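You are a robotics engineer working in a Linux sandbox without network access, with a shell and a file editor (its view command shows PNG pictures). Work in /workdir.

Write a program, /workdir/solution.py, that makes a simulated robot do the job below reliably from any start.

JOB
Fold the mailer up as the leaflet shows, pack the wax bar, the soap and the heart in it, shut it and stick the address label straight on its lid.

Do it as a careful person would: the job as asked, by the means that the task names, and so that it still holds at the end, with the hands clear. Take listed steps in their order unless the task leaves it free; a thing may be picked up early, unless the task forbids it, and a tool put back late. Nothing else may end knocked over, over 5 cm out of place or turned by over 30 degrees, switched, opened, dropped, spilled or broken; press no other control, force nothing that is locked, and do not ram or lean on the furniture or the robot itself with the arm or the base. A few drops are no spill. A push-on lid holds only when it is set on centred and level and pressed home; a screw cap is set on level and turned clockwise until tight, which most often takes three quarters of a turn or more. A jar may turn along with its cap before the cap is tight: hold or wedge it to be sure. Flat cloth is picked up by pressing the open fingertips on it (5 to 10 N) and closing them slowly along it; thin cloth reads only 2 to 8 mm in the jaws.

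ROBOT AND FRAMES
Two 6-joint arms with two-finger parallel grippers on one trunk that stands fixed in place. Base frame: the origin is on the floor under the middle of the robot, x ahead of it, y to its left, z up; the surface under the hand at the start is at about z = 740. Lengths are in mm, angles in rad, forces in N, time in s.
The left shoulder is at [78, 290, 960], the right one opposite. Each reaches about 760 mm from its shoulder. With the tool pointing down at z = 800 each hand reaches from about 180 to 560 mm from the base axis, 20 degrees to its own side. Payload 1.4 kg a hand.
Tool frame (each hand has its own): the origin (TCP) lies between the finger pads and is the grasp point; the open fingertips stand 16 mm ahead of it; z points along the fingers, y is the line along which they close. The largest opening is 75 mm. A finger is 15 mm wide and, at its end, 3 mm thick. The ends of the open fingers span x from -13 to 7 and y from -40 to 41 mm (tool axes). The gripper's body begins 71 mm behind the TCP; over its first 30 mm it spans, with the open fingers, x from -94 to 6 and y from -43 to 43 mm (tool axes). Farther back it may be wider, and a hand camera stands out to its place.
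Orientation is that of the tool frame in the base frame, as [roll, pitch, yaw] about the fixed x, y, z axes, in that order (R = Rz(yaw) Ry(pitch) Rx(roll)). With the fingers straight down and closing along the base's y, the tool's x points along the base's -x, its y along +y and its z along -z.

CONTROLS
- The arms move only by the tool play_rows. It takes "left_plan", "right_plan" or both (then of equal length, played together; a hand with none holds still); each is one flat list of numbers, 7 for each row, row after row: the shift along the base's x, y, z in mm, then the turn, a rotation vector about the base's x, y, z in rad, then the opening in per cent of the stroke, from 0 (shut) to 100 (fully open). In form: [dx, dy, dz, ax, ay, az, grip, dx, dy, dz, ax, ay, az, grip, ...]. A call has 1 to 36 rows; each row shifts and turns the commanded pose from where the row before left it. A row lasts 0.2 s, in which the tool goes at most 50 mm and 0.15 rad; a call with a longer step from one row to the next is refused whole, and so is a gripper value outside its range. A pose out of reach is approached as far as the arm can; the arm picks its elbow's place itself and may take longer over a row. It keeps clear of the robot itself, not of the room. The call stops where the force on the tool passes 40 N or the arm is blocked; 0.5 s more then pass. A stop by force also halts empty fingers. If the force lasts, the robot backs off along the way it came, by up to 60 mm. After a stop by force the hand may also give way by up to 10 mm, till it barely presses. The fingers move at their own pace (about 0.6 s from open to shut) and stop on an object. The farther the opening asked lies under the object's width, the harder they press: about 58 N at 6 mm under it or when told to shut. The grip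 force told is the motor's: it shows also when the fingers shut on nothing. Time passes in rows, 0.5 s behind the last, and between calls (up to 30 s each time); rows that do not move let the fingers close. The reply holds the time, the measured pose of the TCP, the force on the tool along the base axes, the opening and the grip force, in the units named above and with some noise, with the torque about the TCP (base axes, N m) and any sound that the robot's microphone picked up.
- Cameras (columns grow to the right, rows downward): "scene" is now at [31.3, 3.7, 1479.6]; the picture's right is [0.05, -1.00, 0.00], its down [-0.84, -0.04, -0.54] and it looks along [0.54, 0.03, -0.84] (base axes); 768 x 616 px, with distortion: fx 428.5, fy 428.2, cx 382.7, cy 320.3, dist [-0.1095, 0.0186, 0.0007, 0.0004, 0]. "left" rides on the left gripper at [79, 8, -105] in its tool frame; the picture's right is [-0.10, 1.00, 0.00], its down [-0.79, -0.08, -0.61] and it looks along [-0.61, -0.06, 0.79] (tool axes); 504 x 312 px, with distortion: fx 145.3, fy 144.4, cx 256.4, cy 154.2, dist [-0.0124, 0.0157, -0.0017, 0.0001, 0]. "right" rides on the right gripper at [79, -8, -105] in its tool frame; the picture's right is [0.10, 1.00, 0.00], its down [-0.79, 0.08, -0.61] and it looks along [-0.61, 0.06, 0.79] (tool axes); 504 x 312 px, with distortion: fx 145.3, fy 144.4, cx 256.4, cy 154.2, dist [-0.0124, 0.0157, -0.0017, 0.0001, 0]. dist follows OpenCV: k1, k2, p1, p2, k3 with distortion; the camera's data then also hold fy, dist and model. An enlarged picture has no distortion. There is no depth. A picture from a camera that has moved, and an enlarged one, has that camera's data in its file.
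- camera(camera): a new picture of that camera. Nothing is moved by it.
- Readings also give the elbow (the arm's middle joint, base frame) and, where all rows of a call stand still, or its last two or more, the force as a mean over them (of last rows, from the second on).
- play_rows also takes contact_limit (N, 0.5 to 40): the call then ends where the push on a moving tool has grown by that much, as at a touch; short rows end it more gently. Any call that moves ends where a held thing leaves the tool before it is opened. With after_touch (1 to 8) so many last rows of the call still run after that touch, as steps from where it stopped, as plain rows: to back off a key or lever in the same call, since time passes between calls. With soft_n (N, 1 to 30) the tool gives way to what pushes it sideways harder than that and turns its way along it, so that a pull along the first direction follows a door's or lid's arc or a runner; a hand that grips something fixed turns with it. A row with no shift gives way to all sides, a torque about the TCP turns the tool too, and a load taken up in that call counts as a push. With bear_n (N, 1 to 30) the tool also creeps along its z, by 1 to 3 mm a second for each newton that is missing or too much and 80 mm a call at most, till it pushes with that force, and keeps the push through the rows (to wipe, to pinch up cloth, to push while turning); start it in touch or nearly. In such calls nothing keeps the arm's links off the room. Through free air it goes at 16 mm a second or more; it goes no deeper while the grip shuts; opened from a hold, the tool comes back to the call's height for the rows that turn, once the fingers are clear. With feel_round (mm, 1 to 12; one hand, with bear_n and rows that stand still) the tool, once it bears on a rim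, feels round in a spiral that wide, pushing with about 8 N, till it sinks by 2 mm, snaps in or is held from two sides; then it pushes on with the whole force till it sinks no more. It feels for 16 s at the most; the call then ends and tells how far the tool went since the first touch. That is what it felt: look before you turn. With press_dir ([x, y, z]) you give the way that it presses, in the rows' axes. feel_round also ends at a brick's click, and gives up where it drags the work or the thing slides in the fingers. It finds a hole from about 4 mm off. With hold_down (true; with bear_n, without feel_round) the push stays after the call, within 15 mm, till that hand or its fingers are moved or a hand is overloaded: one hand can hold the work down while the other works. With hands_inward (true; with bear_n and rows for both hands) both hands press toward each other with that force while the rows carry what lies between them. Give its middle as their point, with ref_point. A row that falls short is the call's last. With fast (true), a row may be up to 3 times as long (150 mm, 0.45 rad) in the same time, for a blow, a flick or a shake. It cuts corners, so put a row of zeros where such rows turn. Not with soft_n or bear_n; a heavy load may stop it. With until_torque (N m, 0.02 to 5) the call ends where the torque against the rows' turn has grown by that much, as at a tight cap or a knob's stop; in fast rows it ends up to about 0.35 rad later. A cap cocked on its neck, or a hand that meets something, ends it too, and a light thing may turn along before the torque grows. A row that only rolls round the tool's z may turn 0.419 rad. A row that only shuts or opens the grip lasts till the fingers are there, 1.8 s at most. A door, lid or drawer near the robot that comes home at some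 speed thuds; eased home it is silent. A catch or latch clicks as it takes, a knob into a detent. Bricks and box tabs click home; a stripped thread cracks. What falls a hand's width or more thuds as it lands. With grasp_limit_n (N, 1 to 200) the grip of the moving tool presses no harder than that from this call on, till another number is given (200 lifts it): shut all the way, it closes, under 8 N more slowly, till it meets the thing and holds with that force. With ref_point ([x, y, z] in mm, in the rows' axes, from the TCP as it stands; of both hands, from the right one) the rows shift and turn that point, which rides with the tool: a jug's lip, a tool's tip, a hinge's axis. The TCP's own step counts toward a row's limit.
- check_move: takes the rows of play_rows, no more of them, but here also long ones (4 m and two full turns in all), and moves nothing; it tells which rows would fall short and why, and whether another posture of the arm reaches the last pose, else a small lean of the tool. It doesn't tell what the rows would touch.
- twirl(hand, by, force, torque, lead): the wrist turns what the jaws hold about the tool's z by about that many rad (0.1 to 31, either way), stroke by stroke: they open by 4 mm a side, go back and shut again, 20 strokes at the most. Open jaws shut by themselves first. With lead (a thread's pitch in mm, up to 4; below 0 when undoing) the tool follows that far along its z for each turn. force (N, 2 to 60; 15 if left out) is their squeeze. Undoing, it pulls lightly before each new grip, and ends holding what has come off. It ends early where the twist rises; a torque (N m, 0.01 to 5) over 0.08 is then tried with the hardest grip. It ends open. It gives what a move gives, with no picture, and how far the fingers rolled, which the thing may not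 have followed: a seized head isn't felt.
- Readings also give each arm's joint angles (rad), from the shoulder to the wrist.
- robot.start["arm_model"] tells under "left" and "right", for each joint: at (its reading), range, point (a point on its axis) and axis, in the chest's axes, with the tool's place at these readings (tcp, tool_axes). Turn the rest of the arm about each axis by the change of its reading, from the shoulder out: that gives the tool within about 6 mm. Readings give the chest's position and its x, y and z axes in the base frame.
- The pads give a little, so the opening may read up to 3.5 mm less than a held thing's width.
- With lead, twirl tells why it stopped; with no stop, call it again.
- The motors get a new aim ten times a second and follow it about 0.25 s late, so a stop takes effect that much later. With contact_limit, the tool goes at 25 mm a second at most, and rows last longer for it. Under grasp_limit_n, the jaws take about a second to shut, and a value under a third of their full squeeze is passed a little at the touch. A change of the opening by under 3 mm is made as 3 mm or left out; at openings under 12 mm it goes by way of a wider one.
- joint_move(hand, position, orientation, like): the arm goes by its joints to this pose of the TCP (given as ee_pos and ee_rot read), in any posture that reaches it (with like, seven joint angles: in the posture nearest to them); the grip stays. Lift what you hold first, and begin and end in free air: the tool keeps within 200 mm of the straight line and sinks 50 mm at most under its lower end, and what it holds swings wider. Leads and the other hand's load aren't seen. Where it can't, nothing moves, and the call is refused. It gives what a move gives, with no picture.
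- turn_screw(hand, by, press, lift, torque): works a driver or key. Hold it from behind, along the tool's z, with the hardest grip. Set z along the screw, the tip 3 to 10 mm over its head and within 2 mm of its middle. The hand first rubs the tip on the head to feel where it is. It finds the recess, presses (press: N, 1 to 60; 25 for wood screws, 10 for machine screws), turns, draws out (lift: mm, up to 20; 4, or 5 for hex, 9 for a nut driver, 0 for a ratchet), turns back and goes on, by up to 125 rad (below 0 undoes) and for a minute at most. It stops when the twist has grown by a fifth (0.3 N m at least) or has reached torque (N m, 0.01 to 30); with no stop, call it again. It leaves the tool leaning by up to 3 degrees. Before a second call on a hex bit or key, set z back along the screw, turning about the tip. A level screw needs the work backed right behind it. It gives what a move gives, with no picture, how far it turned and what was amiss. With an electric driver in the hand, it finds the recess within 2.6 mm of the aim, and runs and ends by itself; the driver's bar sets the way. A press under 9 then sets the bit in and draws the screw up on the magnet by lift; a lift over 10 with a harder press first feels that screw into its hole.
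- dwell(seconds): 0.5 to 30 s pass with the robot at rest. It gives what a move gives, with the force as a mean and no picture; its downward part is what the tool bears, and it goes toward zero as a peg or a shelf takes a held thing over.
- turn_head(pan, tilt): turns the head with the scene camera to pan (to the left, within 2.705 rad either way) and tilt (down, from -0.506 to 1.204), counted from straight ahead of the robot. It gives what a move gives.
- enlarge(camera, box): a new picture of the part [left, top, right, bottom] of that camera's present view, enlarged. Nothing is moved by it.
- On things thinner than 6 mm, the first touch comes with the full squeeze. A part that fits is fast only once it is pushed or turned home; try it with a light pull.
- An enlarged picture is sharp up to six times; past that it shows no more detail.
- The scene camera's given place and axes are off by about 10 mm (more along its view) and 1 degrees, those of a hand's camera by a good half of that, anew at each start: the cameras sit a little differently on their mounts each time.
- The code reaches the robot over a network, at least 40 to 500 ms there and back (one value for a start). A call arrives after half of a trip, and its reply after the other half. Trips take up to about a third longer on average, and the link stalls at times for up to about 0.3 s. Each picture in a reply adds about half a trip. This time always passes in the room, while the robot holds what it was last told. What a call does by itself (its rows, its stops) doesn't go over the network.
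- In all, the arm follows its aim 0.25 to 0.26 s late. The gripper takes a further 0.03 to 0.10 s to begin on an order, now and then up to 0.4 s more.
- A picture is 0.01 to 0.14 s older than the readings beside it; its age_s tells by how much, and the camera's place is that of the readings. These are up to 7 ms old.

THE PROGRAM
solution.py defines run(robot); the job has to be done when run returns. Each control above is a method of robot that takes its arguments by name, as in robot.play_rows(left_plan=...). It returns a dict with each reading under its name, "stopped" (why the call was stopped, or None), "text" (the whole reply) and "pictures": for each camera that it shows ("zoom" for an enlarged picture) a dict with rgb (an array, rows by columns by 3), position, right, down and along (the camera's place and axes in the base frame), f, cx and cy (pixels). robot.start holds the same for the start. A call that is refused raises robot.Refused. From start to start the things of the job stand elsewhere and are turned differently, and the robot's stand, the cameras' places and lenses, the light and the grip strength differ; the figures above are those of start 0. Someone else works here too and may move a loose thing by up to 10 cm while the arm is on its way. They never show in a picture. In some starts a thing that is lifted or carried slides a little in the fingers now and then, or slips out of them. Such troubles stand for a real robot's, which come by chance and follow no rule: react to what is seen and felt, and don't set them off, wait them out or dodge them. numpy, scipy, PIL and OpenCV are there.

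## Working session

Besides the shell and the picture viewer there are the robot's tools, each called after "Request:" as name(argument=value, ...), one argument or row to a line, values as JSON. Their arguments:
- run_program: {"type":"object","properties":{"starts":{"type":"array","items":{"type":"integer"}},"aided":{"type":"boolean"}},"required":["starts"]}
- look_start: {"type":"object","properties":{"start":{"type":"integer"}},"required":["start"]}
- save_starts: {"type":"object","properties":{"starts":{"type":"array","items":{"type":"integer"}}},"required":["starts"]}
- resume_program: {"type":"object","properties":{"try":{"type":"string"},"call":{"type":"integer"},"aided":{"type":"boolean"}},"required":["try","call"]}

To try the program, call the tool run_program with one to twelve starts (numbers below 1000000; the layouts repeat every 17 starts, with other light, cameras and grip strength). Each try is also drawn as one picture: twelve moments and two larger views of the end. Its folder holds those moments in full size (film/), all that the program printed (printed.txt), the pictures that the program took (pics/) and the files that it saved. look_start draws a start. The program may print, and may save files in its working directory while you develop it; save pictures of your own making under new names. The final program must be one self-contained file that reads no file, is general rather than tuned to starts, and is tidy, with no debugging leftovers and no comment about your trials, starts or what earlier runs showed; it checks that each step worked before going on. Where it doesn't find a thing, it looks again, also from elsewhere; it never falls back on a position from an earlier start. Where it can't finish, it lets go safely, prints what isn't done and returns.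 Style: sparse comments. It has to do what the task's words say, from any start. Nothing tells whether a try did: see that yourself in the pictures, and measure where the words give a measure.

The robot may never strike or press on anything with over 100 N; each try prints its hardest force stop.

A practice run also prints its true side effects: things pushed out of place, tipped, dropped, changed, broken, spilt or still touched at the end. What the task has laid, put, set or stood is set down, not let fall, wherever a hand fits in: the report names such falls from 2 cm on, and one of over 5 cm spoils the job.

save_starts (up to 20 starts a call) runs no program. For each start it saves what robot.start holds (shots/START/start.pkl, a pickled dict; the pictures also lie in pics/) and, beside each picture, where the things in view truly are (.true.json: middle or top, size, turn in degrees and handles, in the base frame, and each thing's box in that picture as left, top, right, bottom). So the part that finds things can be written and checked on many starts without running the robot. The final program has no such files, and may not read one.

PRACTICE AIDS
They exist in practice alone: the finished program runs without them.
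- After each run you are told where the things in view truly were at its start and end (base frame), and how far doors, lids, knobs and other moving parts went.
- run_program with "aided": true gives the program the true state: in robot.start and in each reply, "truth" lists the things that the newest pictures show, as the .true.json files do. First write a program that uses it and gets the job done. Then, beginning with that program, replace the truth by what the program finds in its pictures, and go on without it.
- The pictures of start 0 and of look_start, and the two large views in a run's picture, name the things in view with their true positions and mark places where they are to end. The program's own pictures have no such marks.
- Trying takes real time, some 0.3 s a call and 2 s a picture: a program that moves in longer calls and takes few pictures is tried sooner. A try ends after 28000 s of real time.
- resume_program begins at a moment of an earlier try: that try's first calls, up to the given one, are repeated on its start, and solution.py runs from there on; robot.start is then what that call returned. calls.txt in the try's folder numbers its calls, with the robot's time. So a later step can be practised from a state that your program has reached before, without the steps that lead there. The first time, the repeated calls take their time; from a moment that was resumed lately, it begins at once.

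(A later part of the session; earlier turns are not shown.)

View /workdir/pics/a.png

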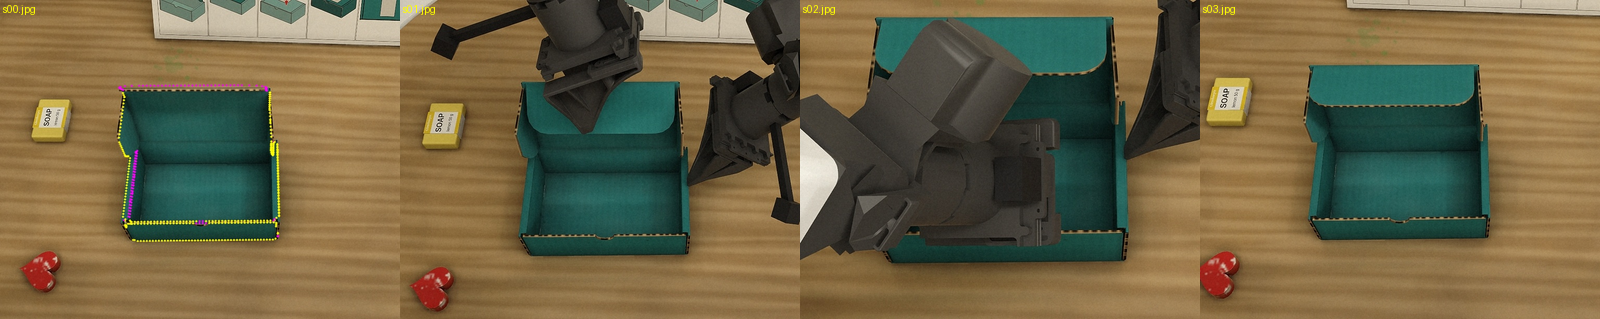

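```bash
cd /workdir && wc -l src/*.py dev/*.py && cat dev/order.txt && cat src/shut.py && cat dev/e26.py
```

```text
   135 src/bench.py
    10 src/blank.py
    48 src/calib.py
   152 src/fold.py
   101 src/kin.py
   140 src/model.py
   241 src/rig.py
    66 src/shut.py
   124 src/slide.py
   145 src/track.py
   161 src/vis0.py
    61 dev/basic.py
    31 dev/cal1.py
    31 dev/cal2.py
     5 dev/d1.py
    92 dev/dev.py
    65 dev/dry.py
    14 dev/e1.py
    18 dev/e10.py
    21 dev/e11.py
    22 dev/e12.py
    21 dev/e13.py
    17 dev/e14.py
     8 dev/e15.py
    17 dev/e16.py
     6 dev/e17.py
     8 dev/e18.py
    10 dev/e19.py
    26 dev/e2.py
    12 dev/e20.py
     8 dev/e21.py
    14 dev/e22.py
     8 dev/e23.py
    11 dev/e24.py
     8 dev/e25.py
     4 dev/e26.py
    20 dev/e3.py
    21 dev/e4.py
    18 dev/e5.py
    27 dev/e6.py
    15 dev/e7.py
    17 dev/e8.py
    12 dev/e9.py
    42 dev/geo.py
     4 dev/half.py
     7 dev/lib.py
    13 dev/mont.py
     8 dev/p1.py
    11 dev/p2.py
    11 dev/p3.py
    12 dev/p4.py
    12 dev/p5.py
     6 dev/p6.py
     8 dev/p7.py
    32 dev/plan.py
     6 dev/t1.py
    10 dev/t2.py
     8 dev/t3.py
    14 dev/t4.py
     6 dev/t5.py
    16 dev/t6.py
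    11 dev/t7.py
    14 dev/t_kin.py
    16 dev/top.py
  2258 total
src/kin.py
src/vis0.py
src/blank.py
src/rig.py
src/model.py
src/track.py
src/calib.py
src/slide.py
src/bench.py
src/fold.py
src/shut.py


def fold_tuck(b):
    rig, hand, a = b.rig, b.worker, b.mailer.angle
    flat = inv(b.mailer.bent({"back": 90, "lid": 0, "tuck": 0}).poses()["tuck"]) @ b.way((50, 59, 211), (50, 0, 0)).t

    def at(tuck, lid=0.0):
        return b.mailer.bent({"tuck": tuck, "lid": a["lid"] + lid}).poses()["tuck"] @ flat

    b.go(hand, Way(backed(at(a["tuck"]), 30, 15), 40))
    rig.move({hand: at(a["tuck"])}, 12)
    rig.grip(hand, 0, grasp_limit_n=25); Q(b, 'pinch', (0, 40, 190))
    rig.move({hand: [at(tuck, -tuck / 12) for tuck in np.linspace(a["tuck"], 93, 8)]}, 10)
    rig.heard(rig.robot.dwell(seconds=3)); Q(b, 'over', (0, 40, 190)); S(b, 'over', (0, 20, 130))
    rig.move({hand: [at(75, -3), at(50)]}, 12); Q(b, 'back', (0, 40, 190))
    b.leave(hand, 35, 15, gap=40)
    a["tuck"] = 45


def fold_wing(b, most=158):
    rig, hand = b.rig, b.worker

    def at(angle, force=0.0):
        return b.push("wing", {"wing": angle}, (133, 184, -2), (57, curve(angle, {-25: 8, 0: 12, 30: 10, 120: -20, 155: -38}), 0), force)

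    before = at(-25)
    b.go(hand, Way(backed(before.t, 45, 15), 0))
    rig.move({hand: [before, at(0, 1.5)]}, 12)
    b.fold(hand, [at(a, curve(a, {75: 3.4, 100: 1.9})) for a in (*range(15, most - 7, 15), most)]); S(b, 'wing', (0, 20, 130))
    rig.move({hand: [at(a) for a in (most - 12, 120, 95)] + [backed(at(80).t, 30, 10)]}, 14); Q(b, 'rest', (87 * b.side, 30, 130))
    b.mailer.angle[b.name("wing")] = 90


def shut_lid(b):
    """Takes the corner of lid and tuck between the fingers and leads it down until the tuck is behind the front wall."""
    rig, hand = b.rig, b.worker

    def corner(lid, tuck, on_lid, on_tuck, force=0.0):
        angles = {"lid": lid, "tuck": tuck}
        rear, normal = b.on("lid", (10, 236.9 - on_lid, 0), angles)
        front = b.on("tuck", (10, 236.9 + on_tuck, 0), angles)[0]
        gap = np.linalg.norm(rear - front)
        way = b.way((rear + front) / 2, (22, 0, 0), force * (normal + np.cross(X, normal)), gap)
        _, dy, dz = rear - front
        way.t = pose(way.t[:3, 3], turn(b.mailer.place[:3, 0], math.degrees(math.atan2(dz, dy))) @ way.t[:3, :3])
        way.angles = angles
        return way

    def pressing(lid, force):
        return b.push("lid", {"lid": lid, "tuck": 100}, (10, 205, 0), (22, -20, 0), force, gap=62, off=(0, -31, 0))

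    b.press(b.holder, (-96, 10, 66), (-42, 0, -90), 15); Q(b, 'hold', hands=[b.holder])
    lid = b.mailer.angle["lid"]
    first = corner(lid, 112, 22, 40)
    steps = [b.push("tuck", {"tuck": a}, (10, 277, -1), (26, 4, 0), f, gap=60, off=(0, -30, 0)) for a, f in ((30, 0), (55, 1), (80, 2), (100, 2.5))]
    b.go(hand, Way(backed(steps[0].t, 10, 10), 60))
    rig.move({hand: steps + [Way(first.t, first.gap, -2.5 * Z)]}, 8); Q(b, 'corner', (0, 40, 180)); S(b, 'corner', (0, 20, 100))
    table = {0: (112, 22, 40), 30: (113, 30, 36), 55: (117, 34, 33), 70: (115, 34, 25)}
    b.fold(hand, [corner(a, *curve(a, table), 2.3) for a in (*np.linspace(lid, 60, 7)[1:], 66, 70)], 0); S(b, 'in', (0, 0, 70), 160)
    checkpoint('in', [b], rig.robot)
    rig.move({hand: [pressing(a, f) for a, f in ((70, 2.5), (70, 2.5), (80, 3.5), (90, 4))]}, 6); Q(b, 'down', (0, -50, 60))
    for f in (8, 14):
        rig.move({hand: Way(force=-f * Z)}); Q(b, 'f', (0, -50, 60))
    rig.heard(rig.robot.dwell(seconds=3))
    b.leave(hand); Q(b, 'off', (0, -50, 60))
    b.leave(b.holder)
def run(robot):
    global DEEP; DEEP=True
    (b,),robot=restore('057_start4/cp_W.pkl',robot); resync(b); b.mailer.angle['lid']=0; b.mailer.angle['tuck']=40
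    shut_lid(b); b.park(); S(b,'end'); log(b.rig.sounds)
```

```bash
cd /workdir && cat src/bench.py src/fold.py
```

```text
def backed(t, back, up=0.0):
    return shifted(t @ pose((0, 0, -back)), up * Z)


def about(crease, angle):
    return crease @ pose((0, 0, 0), turn(Y, -angle)) @ inv(crease)


def curve(x, table):
    values = np.array(list(table.values()), float)
    return np.apply_along_axis(lambda column: np.interp(x, list(table), column), 0, values)


class Bench:
    """The mailer as last seen, and the hands' ways told in its coordinates. With side -1, left and right are swapped."""

    def __init__(self, rig, mailer, edge):
        self.rig, self.mailer, self.edge = rig, mailer, edge
        self.turn_to(R)

    def turn_to(self, hand):
        self.worker, self.holder, self.side = hand, OTHER[hand], -SIDE[hand]

    def way(self, p, lean, force=(0, 0, 0), gap=0.0, off=(0, 0, 0)):
        s, place = self.side, self.mailer.place
        t = hand_pose(vec(s, 1, 1) * p, s * lean[0], lean[1], 90 + s * (lean[2] - 90))
        return Way(place @ t @ pose(-vec(1, s, 1) * off), gap, place[:3, :3] @ (vec(s, 1, 1) * force))

    def name(self, part):
        return part if part in PANELS else self.worker + " " + part

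    def on(self, part, p, angles=None):
        """The point p of the flat blank, and the part's inward normal, with the creases at these angles."""
        flip = vec(self.side, 1, 1)
        t = Mailer(np.eye(4), self.mailer.angle | {self.name(n): a for n, a in (angles or {}).items()}).poses()[self.name(part)]
        return flip * apply(t, flip * p), flip * t[:3, 2]

    def push(self, part, angles, p, lean, force=0.0, **more):
        """The fingertips at the point p of a part as it stands at these angles, pushing it on."""
        point, normal = self.on(part, p, angles)
        return self.way(point, lean, force * normal, **more)

    def fold(self, hand, ways, hold=4.0):
        """Pushes along the ways, adding force across the tool where the fingertips are pushed aside. Tells how far they fell short."""
        rig, extra = self.rig, np.zeros(3)
        for way in ways:
            rig.move({hand: Way(way.t, way.gap, way.force + extra)}, 6)
            miss, axis = way.t[:3, 3] - rig.tip(hand), way.t[:3, 2]
            extra = 0.75 * extra + 0.06 * (miss - axis * (miss @ axis))
            extra *= min(1.0, 2.5 / np.linalg.norm(extra))
            if DEEP: rig.close_up(rig.tip(hand), 80); show(rig, 'fold ' + angles(rig.robot)[0], self.mailer.place, [hand])
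        if hold:
            rig.heard(rig.robot.dwell(seconds=hold))
        return (way.t[:3, 3] - rig.tip(hand)) @ unit(way.force)

    def go(self, hand, way):
        """Takes the hand through free air to the way, round the mailer, the other arm and what stands about."""
        rig, arm = self.rig, self.rig.arm[hand]
        other = Shape(rig.arm[OTHER[hand]], rig.at(OTHER[hand]), rig.width(OTHER[hand]))
        dots, gap = self.mailer.dots()[::2], max(way.gap, rig.way[hand].gap)
        dots = dots[dots[:, 2] > TABLE + 8] if (dots[:, 2] > TABLE + 8).any() else dots[:1]

        def room(q):
            shape = Shape(arm, arm.tip(q), gap)
            balls = shape.balls()
            low = balls[:, 2] - balls[:, 3] - TABLE
            stands = np.minimum(np.maximum(balls[:, 1] - balls[:, 3] + 260, low - 80), 690 - balls[:, 0] - balls[:, 3])
            return vec(shape.distance(dots).min(), shape.apart(other) - 10, shape.off_trunk(), low.min() - 15, stands.min())

        start, end = (np.clip(arm.joints(t)[0], Q_MIN + 0.02, Q_MAX - 0.02) for t in (rig.way[hand].t, way.t))
        near = [np.minimum(room(q), 22) - 2 for q in (start, end)]
        dice, best = np.random.RandomState(0), (-1e9, None)
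        for i in range(80):
            bend = dice.randn(2, 6) * 0.35 + dice.randn(6) * 0.5 + (0, -0.9, -0.6, 0.9, 0, 0)
            vias = start + (end - start) * np.sort(dice.rand(2, 1), 0) + bend * min(i * 0.03, 0.6)
            path = [start, *np.clip(vias, Q_MIN + 0.1, Q_MAX - 0.1), end] if i else [start, end]
            worst = 0.0
            for q in (a + (b - a) * s for a, b in zip(path, path[1:]) for s in np.linspace(1, 0, int(np.abs(b - a).max() * 10) + 2)[:-1]):
                wanted = np.minimum(np.minimum(*[n + 25 * np.abs(q - e).max() for n, e in zip(near, (start, end))]), 20)
                worst = min(worst, (room(q) - wanted).min())
                if worst <= best[0]:
                    break
            best = max(best, (worst, path), key=lambda b: b[0])
            if worst == 0:
                break
        if i: log('go', hand, i, best[0])
        rig.travel({hand: [Way(arm.tip(q), way.gap) for q in best[1][1:-1]] + [way]})

    def press(self, hand, p, lean, force, gap=0.0):
        """Holds the mailer down at p with the shut fingers."""
        down = self.way(p, lean, gap=gap)
        self.go(hand, Way(backed(down.t, 20, 60), gap))
        self.rig.move({hand: backed(down.t, 6, 10)})
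        self.rig.move({hand: [down, Way(force=-force * Z)]}, 8)

    def leave(self, hand, back=20, up=60, gap=None):
        rig = self.rig
        here = rig.at(hand)
        rig.way[hand] = Way(here, rig.way[hand].gap, rig.force(hand))
        rig.move({hand: [here, Way(gap=gap), backed(here, 12), backed(here, back), backed(here, back, up)]}, 25)

    def park(self, *hands):
        for hand in hands or HANDS:
            self.go(hand, Way(PARK[hand], 0))

    def look(self, *creases, radius=260):
        """Finds the mailer's place and the angles of the given creases, each within its range, anew."""
        rig = self.rig
        view = rig.close_up(apply(self.mailer.place, (0, 30, 60)), radius)
        hidden = arm_mask(view, shapes_now(rig))

        groups = [[self.name(n) for n in c[0].split("+")] for c in creases]

        def fit(mailer):
            mailer = fit_mailer([(view, hidden)], mailer, [], (14, 8))[0]
            for i, (_, *angles) in enumerate(creases):
                mailer = scan_crease(view, hidden, mailer, groups[i], angles, sum(groups[i + 1:], []))
            return fit_mailer([(view, hidden)], mailer, sum(groups, []))

        best = fit(self.mailer)
        if best[1] < 0.7:
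            best = max(best, fit(search_mailer(view, hidden, self.mailer)), key=lambda b: b[1])
        self.mailer, share = best
        log('look', share, brief(self.mailer), *angles(rig.robot)); keep(overlay(view, self.mailer, hidden))
        return self.mailer.angle

    def carry(self, hand, place, tilt=np.eye(4)):
        """Slides the mailer, held in the hand, to another place and tilts it there. Gives the hand's pose without the tilt."""
        rig, start = self.rig, self.mailer.place
        held = inv(start) @ rig.way[hand].t
        rig.move({hand: [blend(start, place, s) @ held for s in np.linspace(0, 1, 5)] + [place @ tilt @ held]}, 12)
        self.mailer = Mailer(place, self.mailer.angle)
        return place @ held


GRIP = 15


def raise_front(b):
    rig, a = b.rig, b.mailer.angle
    grab = b.push("tuck", {}, (-30, 275, CARD / 2), (-25, 90 - a["back"] - a["lid"] - a["tuck"], 180), gap=50)
    b.go(L, Way(backed(grab.t, 50), 50))
    rig.move({L: grab}, 15)
    rig.grip(L, 0, grasp_limit_n=GRIP)
    level_again = b.carry(L, level(425, 45, -25), about(PANELS["back"].crease, -24))
    low = (0, -54, 180)
    b.go(R, b.way((-35, -140, 40), low))
    rig.move({R: [b.way((-35, -135, 7), low), b.way((-35, -102, 5), low)]}, 12)
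    rig.move({L: level_again}, 10)
    b.leave(L, 50, 10, gap=40)
    b.press(L, (-30, 13, 2), (-22, 3, 180), 22, 16)
    b.look(('front', 5, 35), ('back', 65, 85)); checkpoint('held',[b],rig.robot)
    over_front(b)


def over_front(b):
    rig = b.rig

    def at(angle, force=0):
        return b.push("front", {"front": angle}, (-35, -103, -1.5), (0, -np.interp(angle, (30, 70, 90, 110, 130), (56, 36, 28, 36, 50)), 180), force)

    rig.move({R: [at(20, 4), at(45, 5)]}, 8)
    b.fold(R, [at(a, np.interp(a, (65, 100, 130, 140), (5.5, 3.3, 3.3, 9))) for a in range(50, 141, 10)]); S(b, 'over')
    rig.move({R: [at(a) for a in (130, 110, 90, 65)] + [b.way((-35, -140, 75), (0, -45, 180))]}, 14)
    b.leave(L)
    b.park()
    b.look(("front", 0, 120), ("back", 55, 95))


def hold_front(b, x=-58, lean=-40):
    """Pinches the front wall with the hand that doesn't work on this side, and stands the wall up."""
    rig, hand, angle = b.rig, b.holder, b.mailer.angle["front"]
    grab = b.push("front", {}, (x, -96, CARD / 2), (lean, 0, 180), gap=36)
    grab.t = pose(grab.t[:3, 3], about(b.mailer.crease("front"), angle - 90)[:3, :3] @ grab.t[:3, :3])
    b.go(hand, Way(backed(grab.t, 25, 35), 36))
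    rig.move({hand: grab}, 12)
    rig.grip(hand, 0, grasp_limit_n=GRIP)
    if rig.width(hand) < 1:
        raise GiveUp("the front wall is not in the fingers")
    if angle < 86:
        rig.move({hand: about(b.mailer.crease("front"), 87 - angle) @ grab.t})
        b.mailer.angle["front"] = 87


def fold_ears(b):
    rig, hand = b.rig, b.worker
    ears = {"front ear": ((137, -92, -2), {0: (35, -18, -6), 40: (41, -22, -12), 80: (52, -7, -11), 120: (46, 5, -10), 160: (36, 10, -10)}),
            "back ear": ((140, 85, -2), {0: (55, 10, -70), 30: (55, 5, -70), 60: (60, -6, -68), 75: (57, -16, -45), 90: (54, -12, -15),
                                         120: (43, -20, -10), 160: (39, -25, -18)})}
    for ear, (p, leans) in ears.items():
        def at(angle, force=0.0):
            return b.push(ear, {ear: angle}, p, curve(angle, leans), force)

        before = at(-22)
        b.go(hand, Way(backed(before.t, 45, 15), 0))
        rig.move({hand: [before, at(0, 1)]}, 12)
        b.fold(hand, [at(a, curve(a, {75: 2.0, 100: 1.2})) for a in (*range(15, 151, 15), 160)]); S(b, ear)
        rig.move({hand: [at(a) for a in (150, 125, 100)] + [shifted(backed(at(85).t, 20), 50 * Z)]}, 14); S(b, 'rest')
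        b.mailer.angle[b.name(ear)] = 98
    b.park(hand)
    b.look(("back", 60, 95), ("front ear", 0, 140), ("back ear", 0, 140))


def side_way(b, outer, over, force=0.0):
    """The inner finger on the side flap, with the outer wall at one angle and the inner wall turned on from it by another."""
    total = outer + over
    gap = curve(total, {70: 0, 110: 60, 180: 60, 225: 44, 250: 28})
    lean = curve(total, {30: 50, 70: 40, 100: 30, 180: 20, 225: 10, 250: 3})
    top = min(0.7 * over, 90)
    return b.push("inner", {"outer": outer, "top": top, "inner": over - top}, (208, -35, -1.5), (lean, curve(total, {60: 0, 120: -10}), -90), force,
                  gap=gap, off=(0, gap / 2, 0))


def raise_side(b):
    """Raises the outer side wall and breaks the creases at its top."""
    rig, hand = b.rig, b.worker
    held = rig.way[b.holder].t
    rig.move({b.holder: shifted(pose(held[:3, 3], turn(b.mailer.place[:3, 1], -6 * b.side) @ held[:3, :3]), 22 * Z)}, 10)
    low = (49, 0, -90)
    b.go(hand, b.way((255, -38, 40), low))
    rig.move({hand: [b.way((246, -38, 8), low), b.way((212, -38, 7), low)]}, 12); Q(b, 'under')
    rig.move({b.holder: [held, Way(force=-12 * Z)]}, 8); Q(b, 'down')
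    b.fold(hand, [side_way(b, a, 10, 1.5) for a in range(10, 91, 16)] + [side_way(b, 90, a, 3) for a in range(25, 101, 15)], 2)
    Q(b, 'up')
    back = [side_way(b, *a) for a in ((90, 80), (80, 55), (60, 35), (35, 25))]
    rig.move({hand: back + [shifted(back[-1].t, 60 * Z)]}, 14); Q(b, 'rest')


def press_ears(b):
    """Bears on both ears of the other side and draws them together, which stands the front and back walls upright."""
    rig, hand = b.rig, b.holder

    def at(z, gap, force=0):
        return b.way((-76, 2, z), (-50, 0, 180), (0, 0, -force), gap)

    b.go(hand, at(85, 72))
    rig.move({hand: [at(66, 72), at(56, 72, 5)] + [at(56 - 2 * k, 72 - 10 * k, 6) for k in (1, 2, 3, 4, 4, 4)]}, 8); P(b, 'ears')
    rig.move({hand: [at(50, 32), at(72, 32), at(72, 74), at(72, 74)]}, 8); P(b, 'rest')
    rig.move({hand: [at(56, 74), at(52, 74, 10)] + [at(50, gap, 10) for gap in (66, 58, 50, 44, 44, 44)]}, 8); P(b, 'ears')


def roll_side(b):
    """Holds the outer wall shut with one finger, rolls the inner wall over with the other and squeezes the two together."""
    rig, hand, a = b.rig, b.worker, b.mailer.angle

    def cup(outer, over, force=(0, 0, 0)):
        top = min(0.65 * over, 90)
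        angles = {"outer": outer, "top": top, "inner": over - top}
        inner = b.on("inner", (207, -35, 0), angles)[0]
        outer = b.on("outer", (98.25 + curve(over, {50: 54, 90: 42, 135: 28, 160: 22}), -35, 0), angles)[0]
        dx, _, dz = outer - inner
        return b.way((inner + outer) / 2, (math.degrees(math.atan2(-dz, dx)), -10, -90), force, math.hypot(dx, dz))

    def astride(gap, z, lean=0):
        return b.way((98.5 + (62 - z) * max(-lean, 0) * DEG - max(gap, 9) / 2, -35, z), (lean, -10, -90), (-1, 0, 0), gap)

    outer, over = a[b.name("outer")], a[b.name("top")] + a[b.name("inner")]
    first = cup(85, min(over, 60))
    before = about(b.mailer.crease(b.name("outer")), outer - 95) @ first.t
    before = pose(before[:3, 3], first.t[:3, :3])
    b.go(hand, Way(backed(before, 25, 30), 70))
    rig.move({hand: [before, first, cup(90, 65, (-2, 0, -1))]}, 10); Q(b, 'cup')
    b.fold(hand, [cup(90, a, (-2, 0, -3)) for a in range(80, 129, 16)], 0); Q(b, 'over')
    rig.move({hand: [astride(44, 26, 12), astride(40, 12), astride(40, 11, -11), astride(31, 11, -11)]}, 5, grasp_limit_n=25); Q(b, 'low')
    for attempt in range(3):
        rig.move({hand: [astride(22, 11, -9), astride(12, 11.5, -5), astride(0, 12, -1), astride(0, 12, 2), astride(0, 12, 2), astride(0, 12, 0)]}, 2); Q(b, 'shut')
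        rig.move({hand: [astride(0, 12)] * 3}); Q(b, 'shut')
        if rig.width(hand) < 11:
            break
    rig.move({hand: Way(force=-22 * Z)}); rig.heard(rig.robot.dwell(seconds=3)); Q(b, 'down')
    rig.move({hand: Way()})


def seat_side(b):
    """Lets go of the side wall and presses on its top till the tabs click."""
    rig, hand = b.rig, b.worker
    wall = apply(inv(b.mailer.place), rig.tip(hand))[0] * b.side
    lean = (-4, -14, 0)
    rig.move({hand: [Way(gap=26), Way(gap=26), b.way((wall, -35, 82), (0, -10, -90), gap=26), b.way((wall, -35, 82), lean)]}, 12); Q(b, 'up')
    rig.move({hand: [b.way((wall, -20, z), lean, (0, 0, -f)) for z, f in ((76, 0), (67, 0), (65, 5))]}, 8); Q(b, 'on')
    for f in (10, 18, 26):
        rig.move({hand: Way(force=-f * Z)}); Q(b, 'f%d' % f)
    S(b, 'top', (90 * b.side, 0, 40), 150)
    b.leave(hand); Q(b, 'off')
    b.mailer = b.mailer.bent({b.name(n): 90 for n in ("outer", "top", "inner", "front ear", "back ear")})
```

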